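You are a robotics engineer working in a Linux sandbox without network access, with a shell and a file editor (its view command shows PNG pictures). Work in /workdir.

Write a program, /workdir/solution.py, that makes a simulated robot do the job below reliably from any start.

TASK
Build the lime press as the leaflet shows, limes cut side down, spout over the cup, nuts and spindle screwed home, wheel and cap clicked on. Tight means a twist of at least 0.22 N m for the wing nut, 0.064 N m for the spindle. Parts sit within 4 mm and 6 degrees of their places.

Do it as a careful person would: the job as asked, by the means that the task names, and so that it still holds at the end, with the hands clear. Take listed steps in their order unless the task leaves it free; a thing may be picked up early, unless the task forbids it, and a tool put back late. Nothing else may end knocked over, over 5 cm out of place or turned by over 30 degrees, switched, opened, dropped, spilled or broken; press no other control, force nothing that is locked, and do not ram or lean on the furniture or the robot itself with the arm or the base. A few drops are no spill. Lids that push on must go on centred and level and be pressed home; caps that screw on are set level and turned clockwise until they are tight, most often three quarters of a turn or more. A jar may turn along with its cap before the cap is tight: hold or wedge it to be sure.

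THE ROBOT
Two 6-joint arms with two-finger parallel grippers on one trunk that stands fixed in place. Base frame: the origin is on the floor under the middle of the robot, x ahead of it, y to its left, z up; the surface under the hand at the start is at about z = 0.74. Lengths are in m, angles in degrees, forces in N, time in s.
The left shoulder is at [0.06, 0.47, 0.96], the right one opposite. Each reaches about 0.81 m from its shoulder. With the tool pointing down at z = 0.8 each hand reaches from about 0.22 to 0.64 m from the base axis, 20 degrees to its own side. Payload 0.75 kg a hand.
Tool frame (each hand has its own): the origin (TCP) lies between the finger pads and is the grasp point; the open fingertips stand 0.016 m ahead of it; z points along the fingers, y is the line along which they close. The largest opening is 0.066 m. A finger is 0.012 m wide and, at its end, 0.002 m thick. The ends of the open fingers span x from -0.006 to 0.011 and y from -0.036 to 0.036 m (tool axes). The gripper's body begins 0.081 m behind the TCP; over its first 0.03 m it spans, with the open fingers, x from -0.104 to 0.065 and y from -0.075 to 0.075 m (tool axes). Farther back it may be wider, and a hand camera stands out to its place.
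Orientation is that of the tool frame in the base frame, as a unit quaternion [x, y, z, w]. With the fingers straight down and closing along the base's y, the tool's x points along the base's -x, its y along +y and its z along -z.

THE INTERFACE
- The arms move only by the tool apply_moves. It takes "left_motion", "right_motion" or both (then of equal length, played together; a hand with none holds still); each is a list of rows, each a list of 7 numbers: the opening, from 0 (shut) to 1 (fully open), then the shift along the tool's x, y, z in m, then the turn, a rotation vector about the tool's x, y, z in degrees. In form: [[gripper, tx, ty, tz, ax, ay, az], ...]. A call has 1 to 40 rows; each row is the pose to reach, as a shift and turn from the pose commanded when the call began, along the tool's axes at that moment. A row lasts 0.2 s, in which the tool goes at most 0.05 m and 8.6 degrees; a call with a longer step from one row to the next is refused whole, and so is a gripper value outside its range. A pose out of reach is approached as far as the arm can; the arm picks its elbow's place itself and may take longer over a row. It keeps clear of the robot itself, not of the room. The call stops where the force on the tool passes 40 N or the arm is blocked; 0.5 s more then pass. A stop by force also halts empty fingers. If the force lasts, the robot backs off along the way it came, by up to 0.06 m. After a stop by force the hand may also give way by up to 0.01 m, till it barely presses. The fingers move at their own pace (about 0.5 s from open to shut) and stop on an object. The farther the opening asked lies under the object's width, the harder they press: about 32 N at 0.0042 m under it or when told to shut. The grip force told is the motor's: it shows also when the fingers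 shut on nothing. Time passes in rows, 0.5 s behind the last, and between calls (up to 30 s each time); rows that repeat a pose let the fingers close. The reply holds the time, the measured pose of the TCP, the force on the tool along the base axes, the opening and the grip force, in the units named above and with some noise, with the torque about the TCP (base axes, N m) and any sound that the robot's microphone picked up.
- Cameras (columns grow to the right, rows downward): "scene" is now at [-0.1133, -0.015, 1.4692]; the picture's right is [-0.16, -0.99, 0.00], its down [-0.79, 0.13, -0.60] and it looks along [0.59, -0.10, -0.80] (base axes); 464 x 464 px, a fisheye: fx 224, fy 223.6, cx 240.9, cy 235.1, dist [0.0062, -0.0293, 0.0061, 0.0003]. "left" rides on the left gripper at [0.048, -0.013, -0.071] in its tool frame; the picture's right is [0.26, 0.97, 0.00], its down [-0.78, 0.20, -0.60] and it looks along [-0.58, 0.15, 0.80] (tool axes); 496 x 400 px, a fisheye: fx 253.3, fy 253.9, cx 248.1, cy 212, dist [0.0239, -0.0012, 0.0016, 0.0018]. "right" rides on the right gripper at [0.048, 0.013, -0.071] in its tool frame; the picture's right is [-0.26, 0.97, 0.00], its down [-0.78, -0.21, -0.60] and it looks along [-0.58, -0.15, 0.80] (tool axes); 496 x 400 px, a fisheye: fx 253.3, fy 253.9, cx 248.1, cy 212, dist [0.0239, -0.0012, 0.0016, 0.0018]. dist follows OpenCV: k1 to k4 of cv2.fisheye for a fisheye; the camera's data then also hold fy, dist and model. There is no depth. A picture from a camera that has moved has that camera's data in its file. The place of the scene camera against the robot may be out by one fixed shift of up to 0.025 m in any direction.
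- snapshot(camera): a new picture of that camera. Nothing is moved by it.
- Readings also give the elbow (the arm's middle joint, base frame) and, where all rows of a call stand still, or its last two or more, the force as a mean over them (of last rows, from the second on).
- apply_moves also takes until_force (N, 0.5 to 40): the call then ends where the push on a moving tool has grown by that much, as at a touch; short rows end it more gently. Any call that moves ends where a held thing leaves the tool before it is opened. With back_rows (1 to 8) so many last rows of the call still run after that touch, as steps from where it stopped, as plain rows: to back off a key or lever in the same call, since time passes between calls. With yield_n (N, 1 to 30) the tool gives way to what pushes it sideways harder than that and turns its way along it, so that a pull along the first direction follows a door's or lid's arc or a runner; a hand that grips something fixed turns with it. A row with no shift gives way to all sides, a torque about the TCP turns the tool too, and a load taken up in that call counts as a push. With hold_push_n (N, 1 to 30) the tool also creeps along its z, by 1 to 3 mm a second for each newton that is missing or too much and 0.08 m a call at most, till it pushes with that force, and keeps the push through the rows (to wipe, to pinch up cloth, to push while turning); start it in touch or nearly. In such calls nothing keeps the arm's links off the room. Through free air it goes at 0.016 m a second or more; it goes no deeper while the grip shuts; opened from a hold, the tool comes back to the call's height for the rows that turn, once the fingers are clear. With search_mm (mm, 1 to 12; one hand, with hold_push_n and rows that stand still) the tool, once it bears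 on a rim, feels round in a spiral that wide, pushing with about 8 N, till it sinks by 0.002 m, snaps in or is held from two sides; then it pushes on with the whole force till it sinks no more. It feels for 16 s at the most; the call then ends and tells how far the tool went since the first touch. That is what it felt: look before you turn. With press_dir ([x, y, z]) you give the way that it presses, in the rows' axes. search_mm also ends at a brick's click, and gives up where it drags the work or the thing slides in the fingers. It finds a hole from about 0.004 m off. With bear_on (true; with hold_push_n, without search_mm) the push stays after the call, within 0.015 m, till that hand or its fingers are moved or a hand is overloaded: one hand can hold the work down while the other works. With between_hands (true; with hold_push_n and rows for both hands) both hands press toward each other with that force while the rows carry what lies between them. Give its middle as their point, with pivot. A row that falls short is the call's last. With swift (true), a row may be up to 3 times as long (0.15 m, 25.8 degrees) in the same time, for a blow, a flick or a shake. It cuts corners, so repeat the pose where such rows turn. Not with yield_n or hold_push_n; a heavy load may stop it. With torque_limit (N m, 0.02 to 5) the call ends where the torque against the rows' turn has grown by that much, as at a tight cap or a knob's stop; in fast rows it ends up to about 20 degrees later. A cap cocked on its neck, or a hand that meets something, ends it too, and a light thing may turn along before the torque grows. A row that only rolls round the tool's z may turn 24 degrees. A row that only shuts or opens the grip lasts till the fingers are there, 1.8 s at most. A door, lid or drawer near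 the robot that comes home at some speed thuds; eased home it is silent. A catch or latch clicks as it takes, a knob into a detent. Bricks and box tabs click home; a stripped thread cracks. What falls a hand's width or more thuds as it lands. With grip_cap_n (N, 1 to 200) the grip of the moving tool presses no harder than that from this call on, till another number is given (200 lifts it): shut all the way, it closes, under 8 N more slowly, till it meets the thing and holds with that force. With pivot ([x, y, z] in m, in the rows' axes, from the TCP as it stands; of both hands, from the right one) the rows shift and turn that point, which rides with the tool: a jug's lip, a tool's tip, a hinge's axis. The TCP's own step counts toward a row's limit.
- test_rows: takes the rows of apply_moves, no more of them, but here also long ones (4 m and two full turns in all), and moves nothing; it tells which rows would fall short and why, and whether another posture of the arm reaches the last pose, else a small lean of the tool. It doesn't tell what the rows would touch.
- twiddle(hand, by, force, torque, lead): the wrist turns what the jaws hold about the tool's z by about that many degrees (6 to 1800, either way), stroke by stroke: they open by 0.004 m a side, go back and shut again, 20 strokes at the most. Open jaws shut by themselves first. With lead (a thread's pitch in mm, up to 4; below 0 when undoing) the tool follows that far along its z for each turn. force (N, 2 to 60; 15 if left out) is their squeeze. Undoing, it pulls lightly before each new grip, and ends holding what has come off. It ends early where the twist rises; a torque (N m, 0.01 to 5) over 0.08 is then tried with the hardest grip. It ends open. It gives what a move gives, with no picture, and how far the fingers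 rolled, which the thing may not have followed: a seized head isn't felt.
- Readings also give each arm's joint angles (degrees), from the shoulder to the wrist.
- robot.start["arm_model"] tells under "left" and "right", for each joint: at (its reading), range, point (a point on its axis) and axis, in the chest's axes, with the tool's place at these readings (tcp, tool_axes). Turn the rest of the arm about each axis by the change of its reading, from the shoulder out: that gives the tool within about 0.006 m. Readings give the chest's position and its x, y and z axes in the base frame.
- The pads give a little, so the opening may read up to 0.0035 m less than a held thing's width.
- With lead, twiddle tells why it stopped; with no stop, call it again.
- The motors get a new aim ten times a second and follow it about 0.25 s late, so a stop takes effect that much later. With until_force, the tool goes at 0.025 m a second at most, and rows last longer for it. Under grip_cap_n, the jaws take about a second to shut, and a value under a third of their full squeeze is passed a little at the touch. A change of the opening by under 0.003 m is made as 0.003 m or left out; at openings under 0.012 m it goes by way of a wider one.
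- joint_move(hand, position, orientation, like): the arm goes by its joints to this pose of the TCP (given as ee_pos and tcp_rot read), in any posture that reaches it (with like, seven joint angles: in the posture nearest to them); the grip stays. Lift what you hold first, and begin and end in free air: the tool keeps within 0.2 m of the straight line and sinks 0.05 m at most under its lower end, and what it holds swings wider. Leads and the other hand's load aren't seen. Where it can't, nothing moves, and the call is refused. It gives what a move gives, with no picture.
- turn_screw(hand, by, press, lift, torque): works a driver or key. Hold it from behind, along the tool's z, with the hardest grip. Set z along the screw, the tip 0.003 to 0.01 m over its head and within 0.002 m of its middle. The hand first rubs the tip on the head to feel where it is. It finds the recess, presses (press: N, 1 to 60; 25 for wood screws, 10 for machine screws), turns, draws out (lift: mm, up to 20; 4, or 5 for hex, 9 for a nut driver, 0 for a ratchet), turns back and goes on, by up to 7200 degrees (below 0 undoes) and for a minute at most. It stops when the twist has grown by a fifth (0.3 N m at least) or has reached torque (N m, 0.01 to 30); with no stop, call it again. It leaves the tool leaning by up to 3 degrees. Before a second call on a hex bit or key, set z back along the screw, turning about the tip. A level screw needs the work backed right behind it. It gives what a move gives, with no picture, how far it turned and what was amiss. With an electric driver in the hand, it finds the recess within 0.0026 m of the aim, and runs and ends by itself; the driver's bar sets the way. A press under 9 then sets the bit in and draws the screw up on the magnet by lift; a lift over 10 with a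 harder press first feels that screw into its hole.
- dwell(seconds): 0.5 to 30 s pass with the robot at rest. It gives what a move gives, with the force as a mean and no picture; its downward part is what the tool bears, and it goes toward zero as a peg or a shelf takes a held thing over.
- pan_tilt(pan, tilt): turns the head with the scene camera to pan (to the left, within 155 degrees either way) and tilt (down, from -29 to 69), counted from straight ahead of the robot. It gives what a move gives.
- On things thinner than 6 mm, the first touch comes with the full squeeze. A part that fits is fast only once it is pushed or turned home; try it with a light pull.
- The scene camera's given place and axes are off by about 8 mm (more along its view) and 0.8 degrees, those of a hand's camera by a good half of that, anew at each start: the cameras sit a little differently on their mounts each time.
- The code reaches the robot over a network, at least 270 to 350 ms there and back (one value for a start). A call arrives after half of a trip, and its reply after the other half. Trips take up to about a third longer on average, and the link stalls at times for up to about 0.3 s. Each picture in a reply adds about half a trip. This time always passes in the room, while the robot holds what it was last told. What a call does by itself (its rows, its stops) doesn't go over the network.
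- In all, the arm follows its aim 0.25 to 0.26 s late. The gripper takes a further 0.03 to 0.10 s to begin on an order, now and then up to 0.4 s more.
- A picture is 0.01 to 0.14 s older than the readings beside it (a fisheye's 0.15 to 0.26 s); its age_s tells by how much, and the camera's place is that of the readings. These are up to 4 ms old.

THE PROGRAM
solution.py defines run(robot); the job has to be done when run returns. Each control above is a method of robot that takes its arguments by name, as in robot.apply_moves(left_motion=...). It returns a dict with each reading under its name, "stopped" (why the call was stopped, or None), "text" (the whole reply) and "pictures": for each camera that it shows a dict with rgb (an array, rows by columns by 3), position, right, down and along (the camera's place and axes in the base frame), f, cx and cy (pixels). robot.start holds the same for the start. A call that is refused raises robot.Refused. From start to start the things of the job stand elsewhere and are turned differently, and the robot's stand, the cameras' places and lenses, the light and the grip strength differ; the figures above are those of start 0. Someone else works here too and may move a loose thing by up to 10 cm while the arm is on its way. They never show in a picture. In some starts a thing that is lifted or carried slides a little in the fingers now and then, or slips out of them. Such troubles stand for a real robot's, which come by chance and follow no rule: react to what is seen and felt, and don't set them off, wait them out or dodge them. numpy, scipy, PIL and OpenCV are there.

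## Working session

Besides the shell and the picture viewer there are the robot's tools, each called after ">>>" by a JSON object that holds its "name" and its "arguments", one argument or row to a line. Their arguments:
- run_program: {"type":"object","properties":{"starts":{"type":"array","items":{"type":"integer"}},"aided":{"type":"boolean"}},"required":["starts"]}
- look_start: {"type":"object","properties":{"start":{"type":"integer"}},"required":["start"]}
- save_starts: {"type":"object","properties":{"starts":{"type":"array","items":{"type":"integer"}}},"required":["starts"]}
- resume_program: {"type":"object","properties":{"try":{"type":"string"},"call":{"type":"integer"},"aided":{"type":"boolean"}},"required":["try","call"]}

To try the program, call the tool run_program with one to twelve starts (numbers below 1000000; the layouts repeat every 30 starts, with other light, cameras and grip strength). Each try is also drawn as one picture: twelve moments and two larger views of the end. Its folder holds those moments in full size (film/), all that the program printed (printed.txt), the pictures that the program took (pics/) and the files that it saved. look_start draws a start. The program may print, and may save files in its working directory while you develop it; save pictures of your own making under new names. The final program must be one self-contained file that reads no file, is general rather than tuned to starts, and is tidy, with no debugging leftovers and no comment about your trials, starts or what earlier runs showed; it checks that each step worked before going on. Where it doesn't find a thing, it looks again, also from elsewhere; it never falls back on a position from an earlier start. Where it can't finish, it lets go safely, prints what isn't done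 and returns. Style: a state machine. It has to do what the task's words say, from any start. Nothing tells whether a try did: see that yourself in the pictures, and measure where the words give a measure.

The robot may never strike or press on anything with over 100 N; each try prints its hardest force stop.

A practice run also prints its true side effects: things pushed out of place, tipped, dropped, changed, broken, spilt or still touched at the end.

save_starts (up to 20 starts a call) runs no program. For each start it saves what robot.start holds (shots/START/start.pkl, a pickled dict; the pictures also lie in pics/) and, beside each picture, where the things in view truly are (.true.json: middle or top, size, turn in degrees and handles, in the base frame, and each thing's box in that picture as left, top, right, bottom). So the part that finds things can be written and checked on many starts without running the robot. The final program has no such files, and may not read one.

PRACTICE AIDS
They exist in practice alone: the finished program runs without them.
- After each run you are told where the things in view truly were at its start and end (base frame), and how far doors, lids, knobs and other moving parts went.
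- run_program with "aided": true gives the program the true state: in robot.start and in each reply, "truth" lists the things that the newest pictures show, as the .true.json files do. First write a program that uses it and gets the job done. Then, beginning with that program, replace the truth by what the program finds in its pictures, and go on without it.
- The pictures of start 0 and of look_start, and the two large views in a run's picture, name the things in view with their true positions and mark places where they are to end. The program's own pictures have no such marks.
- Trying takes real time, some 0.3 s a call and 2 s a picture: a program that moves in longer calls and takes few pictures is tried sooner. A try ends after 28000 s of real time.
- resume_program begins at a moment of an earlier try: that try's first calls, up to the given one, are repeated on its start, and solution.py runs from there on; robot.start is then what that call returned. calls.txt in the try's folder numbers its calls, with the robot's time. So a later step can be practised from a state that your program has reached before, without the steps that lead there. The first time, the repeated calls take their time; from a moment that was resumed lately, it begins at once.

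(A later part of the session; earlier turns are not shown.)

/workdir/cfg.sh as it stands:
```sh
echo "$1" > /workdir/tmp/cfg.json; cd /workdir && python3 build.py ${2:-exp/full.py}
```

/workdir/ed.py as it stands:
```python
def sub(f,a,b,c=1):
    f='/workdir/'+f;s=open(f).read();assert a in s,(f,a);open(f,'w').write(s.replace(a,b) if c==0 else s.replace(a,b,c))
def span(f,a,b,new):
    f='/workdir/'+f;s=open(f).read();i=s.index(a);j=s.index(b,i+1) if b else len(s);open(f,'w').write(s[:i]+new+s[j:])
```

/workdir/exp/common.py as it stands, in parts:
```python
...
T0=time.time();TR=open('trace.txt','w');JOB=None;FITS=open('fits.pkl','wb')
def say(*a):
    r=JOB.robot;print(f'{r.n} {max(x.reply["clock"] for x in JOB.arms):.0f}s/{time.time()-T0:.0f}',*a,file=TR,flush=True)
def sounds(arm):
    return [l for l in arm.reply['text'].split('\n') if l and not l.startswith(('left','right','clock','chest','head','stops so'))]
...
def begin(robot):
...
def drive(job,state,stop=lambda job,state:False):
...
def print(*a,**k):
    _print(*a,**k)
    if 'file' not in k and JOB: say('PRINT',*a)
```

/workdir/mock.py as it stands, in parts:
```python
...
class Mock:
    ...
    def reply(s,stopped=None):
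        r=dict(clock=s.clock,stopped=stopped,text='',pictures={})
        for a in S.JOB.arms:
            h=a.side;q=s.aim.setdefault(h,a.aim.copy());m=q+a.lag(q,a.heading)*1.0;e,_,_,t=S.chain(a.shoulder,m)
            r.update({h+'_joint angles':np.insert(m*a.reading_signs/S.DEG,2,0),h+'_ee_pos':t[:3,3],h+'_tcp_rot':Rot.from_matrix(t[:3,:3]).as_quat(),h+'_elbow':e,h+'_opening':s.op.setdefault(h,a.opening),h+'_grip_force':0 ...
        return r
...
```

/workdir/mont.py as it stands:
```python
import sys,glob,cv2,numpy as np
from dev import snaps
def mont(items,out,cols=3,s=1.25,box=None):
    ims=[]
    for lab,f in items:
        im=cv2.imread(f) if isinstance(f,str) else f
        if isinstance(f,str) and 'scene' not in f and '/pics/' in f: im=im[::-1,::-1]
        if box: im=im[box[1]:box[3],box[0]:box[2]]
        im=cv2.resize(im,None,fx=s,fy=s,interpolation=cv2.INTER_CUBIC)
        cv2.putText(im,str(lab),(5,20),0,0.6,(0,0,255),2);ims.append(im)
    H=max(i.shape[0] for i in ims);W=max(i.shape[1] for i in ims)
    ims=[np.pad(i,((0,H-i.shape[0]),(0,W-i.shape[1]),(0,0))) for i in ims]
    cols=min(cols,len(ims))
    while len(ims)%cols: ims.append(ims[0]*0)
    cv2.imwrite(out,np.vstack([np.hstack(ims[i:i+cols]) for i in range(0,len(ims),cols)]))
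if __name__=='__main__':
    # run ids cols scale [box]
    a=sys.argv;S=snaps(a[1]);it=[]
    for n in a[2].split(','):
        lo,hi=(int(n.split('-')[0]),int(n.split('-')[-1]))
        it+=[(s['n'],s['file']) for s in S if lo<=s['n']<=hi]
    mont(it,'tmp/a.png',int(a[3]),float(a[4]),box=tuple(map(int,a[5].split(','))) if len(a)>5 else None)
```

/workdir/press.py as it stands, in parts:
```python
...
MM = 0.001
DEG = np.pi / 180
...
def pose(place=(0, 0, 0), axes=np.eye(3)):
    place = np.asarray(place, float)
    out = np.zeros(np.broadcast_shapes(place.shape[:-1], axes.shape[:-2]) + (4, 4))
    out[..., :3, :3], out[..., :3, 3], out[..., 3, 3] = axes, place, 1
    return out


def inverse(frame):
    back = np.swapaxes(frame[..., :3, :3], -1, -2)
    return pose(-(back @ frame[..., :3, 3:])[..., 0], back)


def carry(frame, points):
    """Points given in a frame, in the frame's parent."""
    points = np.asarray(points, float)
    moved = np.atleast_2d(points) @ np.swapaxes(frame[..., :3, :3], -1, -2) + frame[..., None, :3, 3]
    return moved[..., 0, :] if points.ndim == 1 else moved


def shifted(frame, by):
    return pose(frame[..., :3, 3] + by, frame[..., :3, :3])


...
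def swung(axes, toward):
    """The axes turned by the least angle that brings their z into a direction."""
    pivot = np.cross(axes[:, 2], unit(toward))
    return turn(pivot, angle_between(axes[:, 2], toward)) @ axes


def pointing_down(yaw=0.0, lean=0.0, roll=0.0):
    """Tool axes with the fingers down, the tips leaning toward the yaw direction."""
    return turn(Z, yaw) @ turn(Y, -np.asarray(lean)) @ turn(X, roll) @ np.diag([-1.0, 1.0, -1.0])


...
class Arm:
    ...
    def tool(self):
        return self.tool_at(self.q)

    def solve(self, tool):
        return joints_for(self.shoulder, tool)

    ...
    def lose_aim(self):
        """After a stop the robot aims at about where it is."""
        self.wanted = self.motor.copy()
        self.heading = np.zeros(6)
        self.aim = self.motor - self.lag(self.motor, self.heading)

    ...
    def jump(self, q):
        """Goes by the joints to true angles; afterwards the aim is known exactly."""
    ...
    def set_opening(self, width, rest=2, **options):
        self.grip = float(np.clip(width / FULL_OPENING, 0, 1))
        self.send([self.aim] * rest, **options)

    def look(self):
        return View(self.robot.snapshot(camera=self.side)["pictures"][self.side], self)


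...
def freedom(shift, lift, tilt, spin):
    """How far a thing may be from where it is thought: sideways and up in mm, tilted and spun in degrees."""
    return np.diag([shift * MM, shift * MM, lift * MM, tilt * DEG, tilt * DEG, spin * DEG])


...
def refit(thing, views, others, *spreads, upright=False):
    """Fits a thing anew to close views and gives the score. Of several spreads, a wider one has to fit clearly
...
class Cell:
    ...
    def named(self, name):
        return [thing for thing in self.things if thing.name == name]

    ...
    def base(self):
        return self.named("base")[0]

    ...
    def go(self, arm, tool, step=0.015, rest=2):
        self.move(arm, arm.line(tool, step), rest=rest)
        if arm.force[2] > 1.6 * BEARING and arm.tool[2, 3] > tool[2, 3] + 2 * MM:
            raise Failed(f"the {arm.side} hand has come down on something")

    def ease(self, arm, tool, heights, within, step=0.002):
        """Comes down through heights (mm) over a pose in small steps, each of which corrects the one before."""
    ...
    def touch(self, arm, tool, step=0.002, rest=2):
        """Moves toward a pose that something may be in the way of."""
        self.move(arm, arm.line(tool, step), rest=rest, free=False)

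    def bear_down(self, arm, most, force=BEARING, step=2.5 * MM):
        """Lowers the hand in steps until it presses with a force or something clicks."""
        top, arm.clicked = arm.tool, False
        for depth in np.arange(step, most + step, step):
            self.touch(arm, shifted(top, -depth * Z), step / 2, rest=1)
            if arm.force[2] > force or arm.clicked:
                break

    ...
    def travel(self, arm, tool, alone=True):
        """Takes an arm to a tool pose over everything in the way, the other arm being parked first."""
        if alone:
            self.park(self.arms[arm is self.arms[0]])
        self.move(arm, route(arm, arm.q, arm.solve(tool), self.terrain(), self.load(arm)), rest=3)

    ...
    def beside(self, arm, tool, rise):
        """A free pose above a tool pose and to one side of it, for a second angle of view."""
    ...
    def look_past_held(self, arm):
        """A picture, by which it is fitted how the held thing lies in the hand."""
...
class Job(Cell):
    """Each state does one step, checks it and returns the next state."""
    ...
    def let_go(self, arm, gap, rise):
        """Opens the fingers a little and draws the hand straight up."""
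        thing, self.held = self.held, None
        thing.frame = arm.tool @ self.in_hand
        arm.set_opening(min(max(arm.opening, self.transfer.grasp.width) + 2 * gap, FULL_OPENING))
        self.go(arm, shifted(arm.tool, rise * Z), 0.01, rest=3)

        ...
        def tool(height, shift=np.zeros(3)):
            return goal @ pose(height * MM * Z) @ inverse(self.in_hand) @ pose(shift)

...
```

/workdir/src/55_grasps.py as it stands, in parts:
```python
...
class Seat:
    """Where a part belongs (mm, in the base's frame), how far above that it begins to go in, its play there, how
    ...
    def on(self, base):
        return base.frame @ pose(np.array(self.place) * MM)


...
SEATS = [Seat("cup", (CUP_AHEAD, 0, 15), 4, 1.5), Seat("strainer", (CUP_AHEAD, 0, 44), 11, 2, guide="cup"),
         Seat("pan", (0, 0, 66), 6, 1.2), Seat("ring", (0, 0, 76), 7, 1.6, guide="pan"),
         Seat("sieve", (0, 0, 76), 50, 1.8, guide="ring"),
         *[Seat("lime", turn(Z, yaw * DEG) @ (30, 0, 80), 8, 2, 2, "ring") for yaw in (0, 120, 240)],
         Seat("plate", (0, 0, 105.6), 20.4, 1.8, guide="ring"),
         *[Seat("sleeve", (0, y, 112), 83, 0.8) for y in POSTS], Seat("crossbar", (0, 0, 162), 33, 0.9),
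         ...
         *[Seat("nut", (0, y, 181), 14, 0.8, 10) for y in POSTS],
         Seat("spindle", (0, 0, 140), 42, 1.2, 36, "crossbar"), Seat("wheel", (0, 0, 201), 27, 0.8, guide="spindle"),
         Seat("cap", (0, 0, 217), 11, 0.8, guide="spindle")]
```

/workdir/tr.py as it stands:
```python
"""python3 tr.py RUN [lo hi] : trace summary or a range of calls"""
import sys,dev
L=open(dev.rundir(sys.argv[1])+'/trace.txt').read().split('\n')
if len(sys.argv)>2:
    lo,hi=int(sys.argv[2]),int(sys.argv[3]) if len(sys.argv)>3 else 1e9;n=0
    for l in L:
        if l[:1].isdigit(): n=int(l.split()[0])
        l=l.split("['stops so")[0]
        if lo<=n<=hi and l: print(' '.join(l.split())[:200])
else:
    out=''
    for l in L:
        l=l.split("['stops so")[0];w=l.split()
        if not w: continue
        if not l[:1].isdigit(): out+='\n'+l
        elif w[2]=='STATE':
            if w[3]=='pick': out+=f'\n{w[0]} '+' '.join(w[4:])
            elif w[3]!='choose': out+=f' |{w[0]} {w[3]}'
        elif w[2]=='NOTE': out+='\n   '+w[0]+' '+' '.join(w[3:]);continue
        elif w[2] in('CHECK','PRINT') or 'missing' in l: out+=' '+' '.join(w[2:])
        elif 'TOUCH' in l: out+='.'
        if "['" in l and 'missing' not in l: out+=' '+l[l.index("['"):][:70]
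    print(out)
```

```bash
cd /workdir && python3 - <<'E'
from ed import *
sub('src/55_grasps.py','Seat("spindle", (0, 0, 140), 42, 1.2, 36, "crossbar"), Seat("wheel", (0, 0, 201), 27, 0.8, guide="spindle"),\n         Seat("cap", (0, 0, 217), 11, 0.8, guide="spindle")]','Seat("spindle", (0, 0, 147.7), 34.3, 1.2, 28, "crossbar"),\n         Seat("wheel", (0, 0, 208.7), 27, 0.8, guide="spindle"), Seat("cap", (0, 0, 224.7), 11, 0.8, guide="spindle")]')
E
cat > exp/x4.py <<'E'
def height(job):
    return carry(inverse(job.base.frame),job.transfer.thing.frame[:3,3])[2]*1e3
def note(job,tag,arm):
    say('NOTE',tag,f'h{height(job):.1f} q6={arm.motor[5]/DEG:.1f} Fz{arm.force[2]:.1f} op{arm.opening*1e3:.1f}',sounds(arm) or '')
def click(job):
    arm,thing,seat=job.transfer.arm,job.held,job.transfer.seat
    job.look_past_held(arm);note(job,'looked',arm)
    job.bear_down(arm,0.030,24,0.002);job.look_past_held(arm);note(job,f'pushed {arm.clicked}',arm)
    job.touch(arm,arm.tool)
    job.let_go(arm,4*MM,0.03);v=[arm.look()];refit(thing,v,job.things,freedom(2,4,2,0));note(job,'free',arm)
    wheel=thing.name=='wheel';top=(16 if wheel else 17.8)+16
    t=pose(thing.frame[:3,3]+top*MM*Z,swung(arm.tool[:3,:3],-Z))@pose((-3.2*MM,0,0))
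    arm.set_opening(0.013 if wheel else 0);job.ease(arm,t,[14,3],.7*MM);arm.look()
    job.bear_down(arm,0.022,32,0.002);note(job,f'pressed {arm.clicked}',arm);arm.look()
    job.go(arm,shifted(t,.02*Z));arm.set_opening(.066);v=[arm.look()];job.travel(arm,job.beside(arm,arm.tool,.005));v.append(arm.look());refit(thing,v,job.things,freedom(1.5,3,1.5,0));note(job,'end',arm)
    thing.seat=seat
    return job.choose
Job.click=click
def run(robot):
    job,state,cfg=begin(robot)
    arm=job.arms[0];thing=job.named('spindle')[0];thing.seat=SEATS[-3];thing.frame=thing.seat.on(job.base)
    if 'clock' in robot.start:
        arm.lose_aim();arm.jump(arm.solve(pose((.44,.23,1.04),pointing_down())))
    drive(job,job.choose,lambda job,state:job.troubles>cfg.get('troubles',99))
    print('clock',job.arms[0].reply['clock'],'calls',job.robot.n,'cpu',round(time.process_time()),'real',round(time.time()-T0))
E
bash cfg.sh '{"resume":["027",1114],"troubles":2}' exp/x4.py && timeout 500 python3 mock.py 2>&1 | tail -5; python3 tr.py mock | grep -E "STATE|NOTE|PRINT" | head -40
```

```text
the press is built
clock 276.7499999999997 calls 1279 cpu 8 real 7
   1278 end h192.3 q6=-0.0 Fz0.0 op66.0 |1278 finish |1279 report PRINT the press is built PRINT clock 276.7499999999997 calls 1279 cpu 8 real 7
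```

>>> {"name": "resume_program", "arguments": {
  "try": "027_start0",
  "call": 1114
}}

```text
start 0: the program ran to its end; ended at 2596 s after 168 calls; force stops 0; side effects: none; picture: runs/029_start0/film.png
truly, at the start (base frame, m): screw press base middle [0.397, 0.083, 0.837], turned -88.0 degrees; juice cup middle [0.22, -0.076, 0.76], turned 32.0 degrees; pip strainer middle [0.262, 0.252, 0.751], turned -103.0 degrees; juice pan middle [0.433, 0.302, 0.754], turned -85.0 degrees; slotted press ring middle [0.464, 0.468, 0.765], turned 86.0 degrees; brass sieve middle [0.311, 0.543, 0.752], turned -69.0 degrees; lime half middle [0.226, 0.108, 0.753], turned 24.0 degrees; lime half middle [0.223, -0.21, 0.761], turned 65.0 degrees; lime half middle [0.446, -0.39, 0.753], turned 23.0 degrees; press plate middle [0.237, 0.391, 0.759], turned -97.0 degrees; crossbar middle [0.365, -0.211, 0.75], turned -90.0 degrees; brass sleeve middle [0.54, 0.011, 0.765], turned 100.0 degrees; washer middle [0.447, -0.22, 0.757], turned -90.0 degrees; brass sleeve middle [0.316, -0.175, 0.765], turned 30.0 degrees; washer middle [0.447, -0.26, 0.757], turned -90.0 degrees; wing nut middle [0.369, -0.455, 0.748], turned -150.0 degrees
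truly, at the end (base frame, m): screw press base middle [0.427, 0.213, 0.837], turned -122.0 degrees; juice cup middle [0.369, 0.25, 0.774], turned -5.0 degrees; pip strainer middle [0.37, 0.251, 0.794], turned -90.0 degrees; juice pan middle [0.451, 0.199, 0.82], turned -122.0 degrees; slotted press ring middle [0.465, 0.189, 0.841], turned 3.0 degrees; brass sieve middle [0.462, 0.19, 0.828], turned -160.0 degrees; lime half middle [0.436, 0.205, 0.833], turned 28.0 degrees; lime half middle [0.462, 0.161, 0.833], turned 128.0 degrees; press plate middle [0.467, 0.189, 0.865], turned -98.0 degrees; crossbar middle [0.463, 0.192, 0.912], turned 58.0 degrees; washer middle [0.512, 0.271, 0.919], turned -83.0 degrees; brass sleeve middle [0.413, 0.112, 0.877], turned 38.0 degrees; washer middle [0.413, 0.111, 0.919], turned -20.0 degrees; wing nut middle [0.413, 0.111, 0.932], turned -130.0 degrees; wing nut middle [0.512, 0.271, 0.932], turned 23.0 degrees; spindle middle [0.463, 0.192, 0.933], turned 159.0 degrees
the press is built
clock 2596.0 calls 1282 cpu 11 real 336
```

```bash
cd /workdir && cat runs/029_start0/trace.txt | grep -v "^.* fit  base" | cut -c1-190 | sed -n '20,220p' | grep -E "STATE|NOTE|TOUCH|HELD|wheel|cap|open|PRINT" | sed 's/ err \[[^]]*\] \[[^]]*\]//' 
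```

```text
1132 2339s/28    r 3 TOUCH [298.4 -11.3 755.8] F [-1.4 -3.7  3. ] op53.7  
1133 2340s/29    r open 62.8 -> 62.6 sq0 moved [-0.2  0.3  0.1] 
1135 2343s/31    fit  wheel [1135] 0.57 [1.5 0.1 2. ] [-0.2  0.2 -0.1] 0.1s
1135 2343s/31 STATE choose
1135 2343s/32 STATE pick left wheel seat w56 lean0
1138 2358s/38    fit  wheel [1138] 0.58 [-0.5  1.  -1.7] [ 0.1 -0.3 -0. ] 0.1s
1140 2360s/40    fit  wheel [1138, 1140] 0.55 [ 0.2 -0.1 -0.2] [0. 0. 0.] 0.1s
1144 2367s/43    l 2 TOUCH [291.8  -8.2 759.5] F [ 1.1 -2.6  2.8] op65.6  
1145 2369s/44    l open 0.0 -> 53.4 sq32 moved [ 0.5 -0.2  0.9] 
1146 2371s/46 STATE insert left wheel seat w56 lean0
1148 2377s/53    fit HELD wheel [1148] 0.50 [ 0.1 -0.1 -0.9] [-0.1 -0.1  0. ] 0.1s
1150 2380s/57    fit HELD wheel [1150] 0.49 [ 0.1 -0.1 -0.8] [-0.  -0.2  0. ] 0.1s
1154 2387s/64    l 5 TOUCH [470.3 193.2 989.7] F [12.2 -7.8  2.9] op53.0  
1155 2389s/66    l 2 TOUCH [470.4 193.7 987.6] F [ 9.8 -7.3  1.5] op53.0  
1156 2390s/68    l 2 TOUCH [470.4 193.7 985.1] F [10.4 -7.8  1.5] op53.0  
1157 2392s/70    l 2 TOUCH [470.4 193.7 982.6] F [-2.1  0.  -4.2] op53.0  
1158 2393s/73    l 2 TOUCH [470.4 193.7 980.1] F [ 1.6 -1.1  2.7] op53.0  
1159 2394s/75    l 2 TOUCH [470.4 193.7 977.6] F [ 1.6 -1.4  3.9] op53.0  
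1160 2396s/78    l 2 TOUCH [470.4 193.7 975.1] F [ 3.  -1.2  3.2] op53.0  
1161 2397s/81    l 2 TOUCH [470.4 193.7 972.6] F [ 2.7 -1.3  2.8] op53.0  
1162 2399s/83    l 2 TOUCH [470.4 193.7 970.1] F [ 5.3 -3.7  7.9] op53.0  
1163 2400s/86    l 2 TOUCH [470.4 193.7 967.6] F [ 4.9 -3.3 11.2] op53.0  
1163 2400s/86 STATE click left wheel seat w56 lean0
1164 2400s/87    fit HELD wheel [1164] 0.45 [ 0.1 -0.1 -0.8] [ 0.1 -0.1 -0. ] 0.1s
1164 2400s/87 NOTE looked h211.1 q6=-3.1 Fz11.2 op53.0 
1165 2402s/90    l 2 TOUCH [470.4 193.5 969.1] F [11.1 -8.4  4. ] op53.0  
1166 2403s/93    l 2 TOUCH [470.4 193.5 967.1] F [ 2.9 -2.   5.3] op53.0  
1167 2405s/95    l 2 TOUCH [470.4 193.5 965.1] F [-2.3  1.3  9.3] op53.0  
1168 2406s/98    l 2 TOUCH [470.4 193.5 963.1] F [ 1.8 -1.6 15.8] op53.0  
1169 2408s/101    l 2 TOUCH [470.4 193.5 961.1] F [ 3.1 -2.1 17.4] op53.0  
1170 2409s/103    l 2 TOUCH [470.4 193.5 959.1] F [ 0.3 -0.3 19.5] op53.0  
1171 2410s/106    l 2 TOUCH [470.4 193.5 957.1] F [ 0.1 -0.4 19. ] op53.0  
1172 2412s/109    l 2 TOUCH [470.4 193.5 955.1] F [ 1. -1. 21.] op53.0  
1173 2413s/112    l 2 TOUCH [470.4 193.5 953.1] F [-0.3 -0.1 22.5] op53.0  ['heard: snap']
1174 2415s/115    l 2 TOUCH [470.4 193.5 951.1] F [-6.6  3.7 20.4] op53.0  
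1175 2416s/117    l 2 TOUCH [470.4 193.5 949.1] F [-1.1  1.  26.1] op53.0  
1176 2416s/118    fit HELD wheel [1176] 0.46 [ 0.4 -0.2 -1.4] [-0.1  2.5  0. ] 0.1s
1176 2416s/118 NOTE pushed False h210.1 q6=-2.7 Fz26.1 op53.0 
1177 2420s/124    l 11 TOUCH [470.3 193.3 969.7] F [ 3.6 -1.7 -9.2] op53.0  
1178 2421s/126    l open 63.8 -> 64.3 sq0 moved [-0.1  0.  -0.4] 
1180 2424s/128    fit  wheel [1180] 0.49 [-0.4  0.1 -0.2] [-0.1 -0.2  0. ] 0.1s
1180 2424s/128 NOTE free h210.5 q6=-2.5 Fz-5.1 op64.3 
1181 2426s/129    l open 13.0 -> 12.9 sq0 moved [-0.2  0.  -1.6] 
1186 2433s/134    l 3 TOUCH [467.9 193.6 982.5] F [-1.   0.7  1.4] op12.9  
1187 2434s/136    l 2 TOUCH [467.9 193.6 980.5] F [ 6.6 -3.8 12.8] op12.9  
1188 2436s/140    l 2 TOUCH [467.9 193.6 978.5] F [ 8.  -4.  13.2] op12.9  
1189 2437s/142    l 2 TOUCH [467.9 193.6 976.5] F [ 5.  -2.5 14.7] op12.9  
1190 2438s/145    l 2 TOUCH [467.9 193.6 974.5] F [ 6.2 -3.5 15.7] op12.9  
1191 2440s/148    l 2 TOUCH [467.9 193.6 972.5] F [ 1.1 -1.4 16.2] op12.9  
1192 2441s/151    l 2 TOUCH [467.9 193.6 970.5] F [ 2.7 -0.9 18.9] op12.9  
1193 2443s/154    l 2 TOUCH [467.9 193.6 968.5] F [ 2.9 -1.8 20. ] op12.9  
1194 2444s/157    l 2 TOUCH [467.9 193.6 966.5] F [ 0.4  0.2 21.9] op12.9  
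1195 2446s/160    l 2 TOUCH [467.9 193.6 964.5] F [ 0.6 -0.8 24.2] op12.9  
1196 2447s/163    l 2 TOUCH [467.9 193.6 962.5] F [-5.   3.8 24. ] op12.9  
1196 2447s/163 NOTE pressed False h210.5 q6=-2.8 Fz24.0 op12.9 
1199 2451s/168    l open 66.0 -> 66.0 sq0 moved [-0.1  0.1 -0.4] 
1202 2454s/171    fit  wheel [1200, 1202] 0.50 [-0.2  0.   0.4] [ 0.  -0.1 -0. ] 0.2s
1202 2454s/171 NOTE end h210.0 q6=0.6 Fz2.8 op66.0 
1202 2454s/171 STATE choose
1202 2454s/172 STATE pick right cap stage w18 lean0
1205 2466s/180    fit  cap [1205] 0.50 [ 1.   0.8 -0.5] [ 0.   1.2 -0. ] 0.1s
1207 2469s/182    fit  cap [1205, 1207] 0.49 [ 0.1 -0.3  0.3] [-0. -0.  0.] 0.1s
1210 2474s/185    r 2 TOUCH [367.2 -65.  760.2] F [-1.5 -2.6  3.3] op31.6  
1211 2475s/185    r open 0.0 -> 16.7 sq32 moved [ 0.3 -0.4  0.5] 
1212 2477s/186 STATE put_down right cap stage w18 lean0
1214 2481s/191    fit HELD cap [1214] 0.50 [-0.1  0.4 -0.3] [-0.1  0.3 -0. ] 0.1s
1216 2485s/195    r 4 TOUCH [274.8  -3.4 758.6] F [-3.  -8.   2.7] op16.7  
1217 2487s/196    r open 24.6 -> 24.8 sq0 moved [-1.4  0.3 -0. ] 
1219 2489s/198    fit  cap [1219] 0.54 [ 0.3  0.4 -0.2] [ 0.2  0.2 -0. ] 0.0s
1219 2489s/198 STATE choose
1219 2489s/199 STATE pick left cap seat w18 lean0
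1222 2504s/208    fit  cap [1222] 0.53 [-0.2  1.5 -2.5] [-0.1  0.3 -0. ] 0.1s
1224 2507s/210    fit  cap [1222, 1224] 0.50 [ 0.1 -0.1  0.3] [-0.1 -0.1  0. ] 0.1s
1227 2512s/213    l 2 TOUCH [273.8  -8.  762.3] F [ 0.9 -1.3  2.4] op32.0  
1228 2514s/214    l open 0.0 -> 16.7 sq32 moved [ 0.3 -0.1  0.4] 
1229 2515s/216 STATE insert left cap seat w18 lean0
1231 2521s/223    fit HELD cap [1231] 0.49 [-0.2 -0.3 -0.3] [ 0.2  0.1 -0. ] 0.1s
1233 2525s/227    fit HELD cap [1233] 0.51 [-0.  -0.3 -0.4] [ 0.1  0.9 -0. ] 0.1s
1237 2531s/237    l 4 TOUCH [469.5 194.2 988.5] F [-0.6 -0.1  5.2] op16.7  
1238 2533s/240    l 1 TOUCH [469.2 193.8 987.9] F [0.9 0.8 0. ] op16.7  
1239 2534s/243    l 2 TOUCH [469.2 193.8 985.4] F [ 3.2 -1.4  5.4] op16.7  
1240 2536s/247    l 2 TOUCH [469.2 193.8 982.9] F [ 1.2 -0.8 11.9] op16.7  ['heard: snap']
1240 2536s/247 STATE click left cap seat w18 lean0
1241 2536s/248    fit HELD cap [1241] 0.56 [ 1.4 -0.6 -3.2] [ 0.1  1.7 -0. ] 0.1s
1241 2536s/248 NOTE looked h231.8 q6=-3.3 Fz11.9 op16.7 ['heard: snap']
1242 2538s/253    l 3 TOUCH [469.1 193.9 985.8] F [ 5.1 -3.2  2.6] op16.7  
1243 2539s/256    l 2 TOUCH [469.1 193.9 983.8] F [ 2.1 -0.2  2.9] op16.7  
1244 2540s/260    l 2 TOUCH [469.1 193.9 981.8] F [ 2.9 -1.4  9.4] op16.7  
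1245 2542s/263    l 2 TOUCH [469.1 193.9 979.8] F [-2.5  2.2 11.4] op16.7  
1246 2543s/266    l 2 TOUCH [469.1 193.9 977.8] F [-1.   1.9 18.4] op16.7  
1247 2545s/270    l 2 TOUCH [469.1 193.9 975.8] F [-0.4  1.4 18.5] op16.7  
1248 2546s/273    l 2 TOUCH [469.1 193.9 973.8] F [-1.3  1.4 19.8] op16.7  
1249 2548s/277    l 2 TOUCH [469.1 193.9 971.8] F [-4.   3.6 19.3] op16.7  
1250 2549s/280    l 2 TOUCH [469.1 193.9 969.8] F [-3.6  2.6 22.8] op16.7  
1251 2550s/284    l 2 TOUCH [469.1 193.9 967.8] F [-3.8  2.2 22.3] op16.7  
1252 2552s/287    l 2 TOUCH [469.1 193.9 965.8] F [-1.3  0.6 23.1] op16.0  
1253 2553s/291    l 2 TOUCH [469.1 193.9 963.8] F [-0.8  0.7 25.3] op15.6  
1254 2553s/292    fit HELD cap [1254] 0.57 [ 2.9 -0.6 -6.3] [0.2 3.9 0. ] 0.1s
1254 2553s/292 NOTE pushed False h230.5 q6=-3.8 Fz25.3 op15.6 
1255 2557s/301    l 10 TOUCH [470.3 193.3 983.7] F [ -9.9   7.2 -15. ] op15.6  
1256 2558s/303    l open 25.6 -> 25.8 sq0 moved [-1.9  0.  -2.9] 
1258 2560s/305    fit  cap [1258] 0.60 [-0.  0. -1.] [ 0.  -0.2 -0. ] 0.1s
1258 2560s/305 NOTE free h231.9 q6=-4.0 Fz-4.1 op25.8 
1259 2562s/306    l open 0.0 -> 0.0 sq25 moved [-0.1 -0.6 -0.7] 
1265 2571s/310    l 3 TOUCH [ 467.1  194.6 1009.7] F [-0.1  0.1 -1.3] op0.0  
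1266 2572s/311    l 2 TOUCH [ 467.1  194.6 1007.7] F [ 5.8 -4.4  1.6] op0.0  
1267 2574s/312    l 2 TOUCH [ 467.1  194.6 1005.7] F [10.3 -6.5  2.7] op0.0  
1268 2575s/313    l 2 TOUCH [ 467.1  194.6 1003.7] F [ 8.7 -5.1  3. ] op0.0  
1269 2577s/313    l 2 TOUCH [ 467.1  194.6 1001.7] F [ 8.4 -5.7  3.6] op0.0  
1270 2578s/314    l 2 TOUCH [467.1 194.6 999.7] F [ 5.4 -4.4  1.5] op0.0  
1271 2579s/315    l 2 TOUCH [467.1 194.6 997.7] F [ 8.4 -5.7  3.6] op0.0  
1272 2581s/317    l 2 TOUCH [467.1 194.6 995.7] F [10.6 -6.   6.5] op0.0  
1273 2582s/320    l 2 TOUCH [467.1 194.6 993.7] F [ 9.6 -5.6  9.1] op0.0  
1274 2584s/323    l 2 TOUCH [467.1 194.6 991.7] F [ 6.3 -3.5 11.4] op0.0  
1275 2585s/326    l 2 TOUCH [467.1 194.6 989.7] F [ 4.8 -2.3 13.2] op0.0  
1275 2585s/326 NOTE pressed False h231.9 q6=-3.8 Fz13.2 op0.0 
1278 2589s/331    l open 66.0 -> 66.0 sq0 moved [-0.2  0.8 -0.6] 
1281 2592s/334    fit  cap [1279, 1281] 0.49 [-0.5  0.5  1.3] [-0.  0.  0.] 0.1s
1281 2592s/334 NOTE end h230.6 q6=-0.8 Fz-1.9 op66.0 
1281 2592s/334 STATE choose
1281 2592s/334 STATE finish
1282 2596s/336 STATE report
1282 2596s/336 PRINT the press is built
1282 2596s/336 PRINT clock 2596.0 calls 1282 cpu 11 real 336
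```

View /workdir/runs/029_start0/film.png

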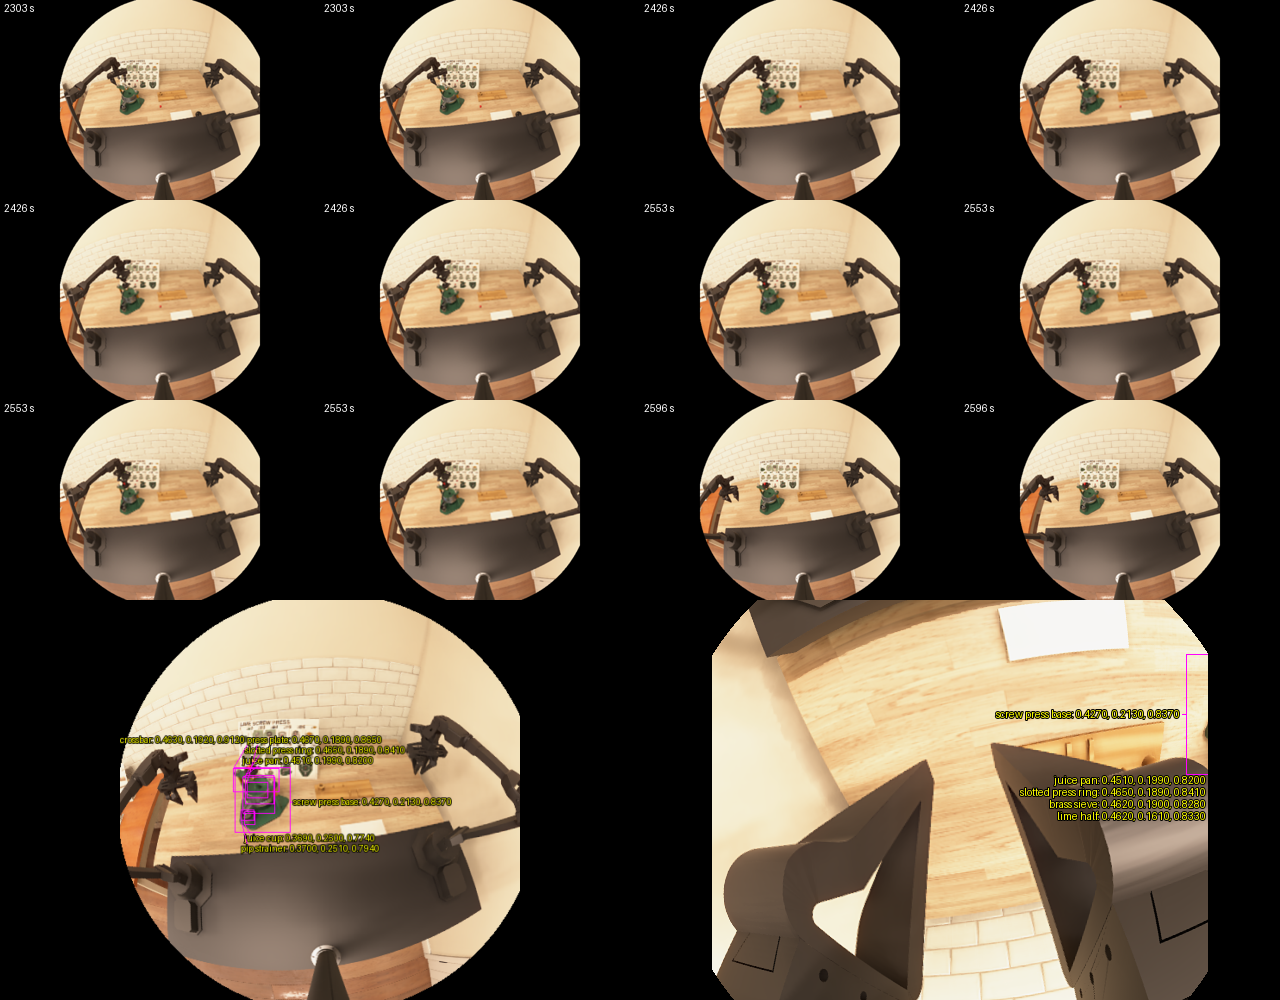

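```bash
cd /workdir && ls runs/029_start0/pics | tail -30 | tr '\n' ' '; python3 - <<'E'
import cv2,glob,numpy as np
fs=sorted(glob.glob('/workdir/runs/029_start0/pics/*left.png'))
print(fs)
E
grep -n "snap" runs/029_start0/calls.txt | head; python3 fitview.py 029 1202,1281 ; cp tmp/a.png tmp/b.png;  python3 mont.py 029 1164-1281 4 0.8
```

```text
1280_right.json 1280_right.png 1282_right.json 1282_right.png 1289_right.json 1289_right.png 1294_right.json 1294_right.png 1297_left.json 1297_left.png 1299_left.json 1299_left.png 1306_left.json 1306_left.png 1308_left.json 1308_left.png 1316_left.json 1316_left.png 1329_left.json 1329_left.png 1334_left.json 1334_left.png 1340_left.json 1340_left.png 1352_left.json 1352_left.png 1355_left.json 1355_left.png 1357_left.json 1357_left.png ['/workdir/runs/029_start0/pics/1188_left.png', '/workdir/runs/029_start0/pics/1212_left.png', '/workdir/runs/029_start0/pics/1214_left.png', '/workdir/runs/029_start0/pics/1222_left.png', '/workdir/runs/029_start0/pics/1224_left.png', '/workdir/runs/029_start0/pics/1238_left.png', '/workdir/runs/029_start0/pics/1250_left.png', '/workdir/runs/029_start0/pics/1254_left.png', '/workdir/runs/029_start0/pics/1260_left.png', '/workdir/runs/029_start0/pics/1272_left.png', '/workdir/runs/029_start0/pics/1275_left.png', '/workdir/runs/029_start0/pics/1277_left.png', '/workdir/runs/029_start0/pics/1297_left.png', '/workdir/runs/029_start0/pics/1299_left.png', '/workdir/runs/029_start0/pics/1306_left.png', '/workdir/runs/029_start0/pics/1308_left.png', '/workdir/runs/029_start0/pics/1316_left.png', '/workdir/runs/029_start0/pics/1329_left.png', '/workdir/runs/029_start0/pics/1334_left.png', '/workdir/runs/029_start0/pics/1340_left.png', '/workdir/runs/029_start0/pics/1352_left.png', '/workdir/runs/029_start0/pics/1355_left.png',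 '/workdir/runs/029_start0/pics/1357_left.png']
4:4 5.8 s snapshot
6:6 9.5 s snapshot
8:8 13.1 s snapshot
10:10 19.0 s snapshot
13:13 25.9 s snapshot
15:15 29.2 s snapshot
17:17 32.2 s snapshot
19:19 35.7 s snapshot
22:22 42.0 s snapshot
24:24 45.7 s snapshot
```

```bash
cd /workdir && python3 - <<'E'
import cv2,numpy as np
ims=[]
for n in (1275,1277,1355,1357):
    im=cv2.imread(f'runs/029_start0/pics/{n}_left.png')
    ims.append(cv2.resize(im[100:400,100:400],None,fx=2,fy=2,interpolation=cv2.INTER_CUBIC))
cv2.imwrite('tmp/a.png',np.vstack([np.hstack(ims[:2]),np.hstack(ims[2:])]))
E
```

```text
(no output)
```

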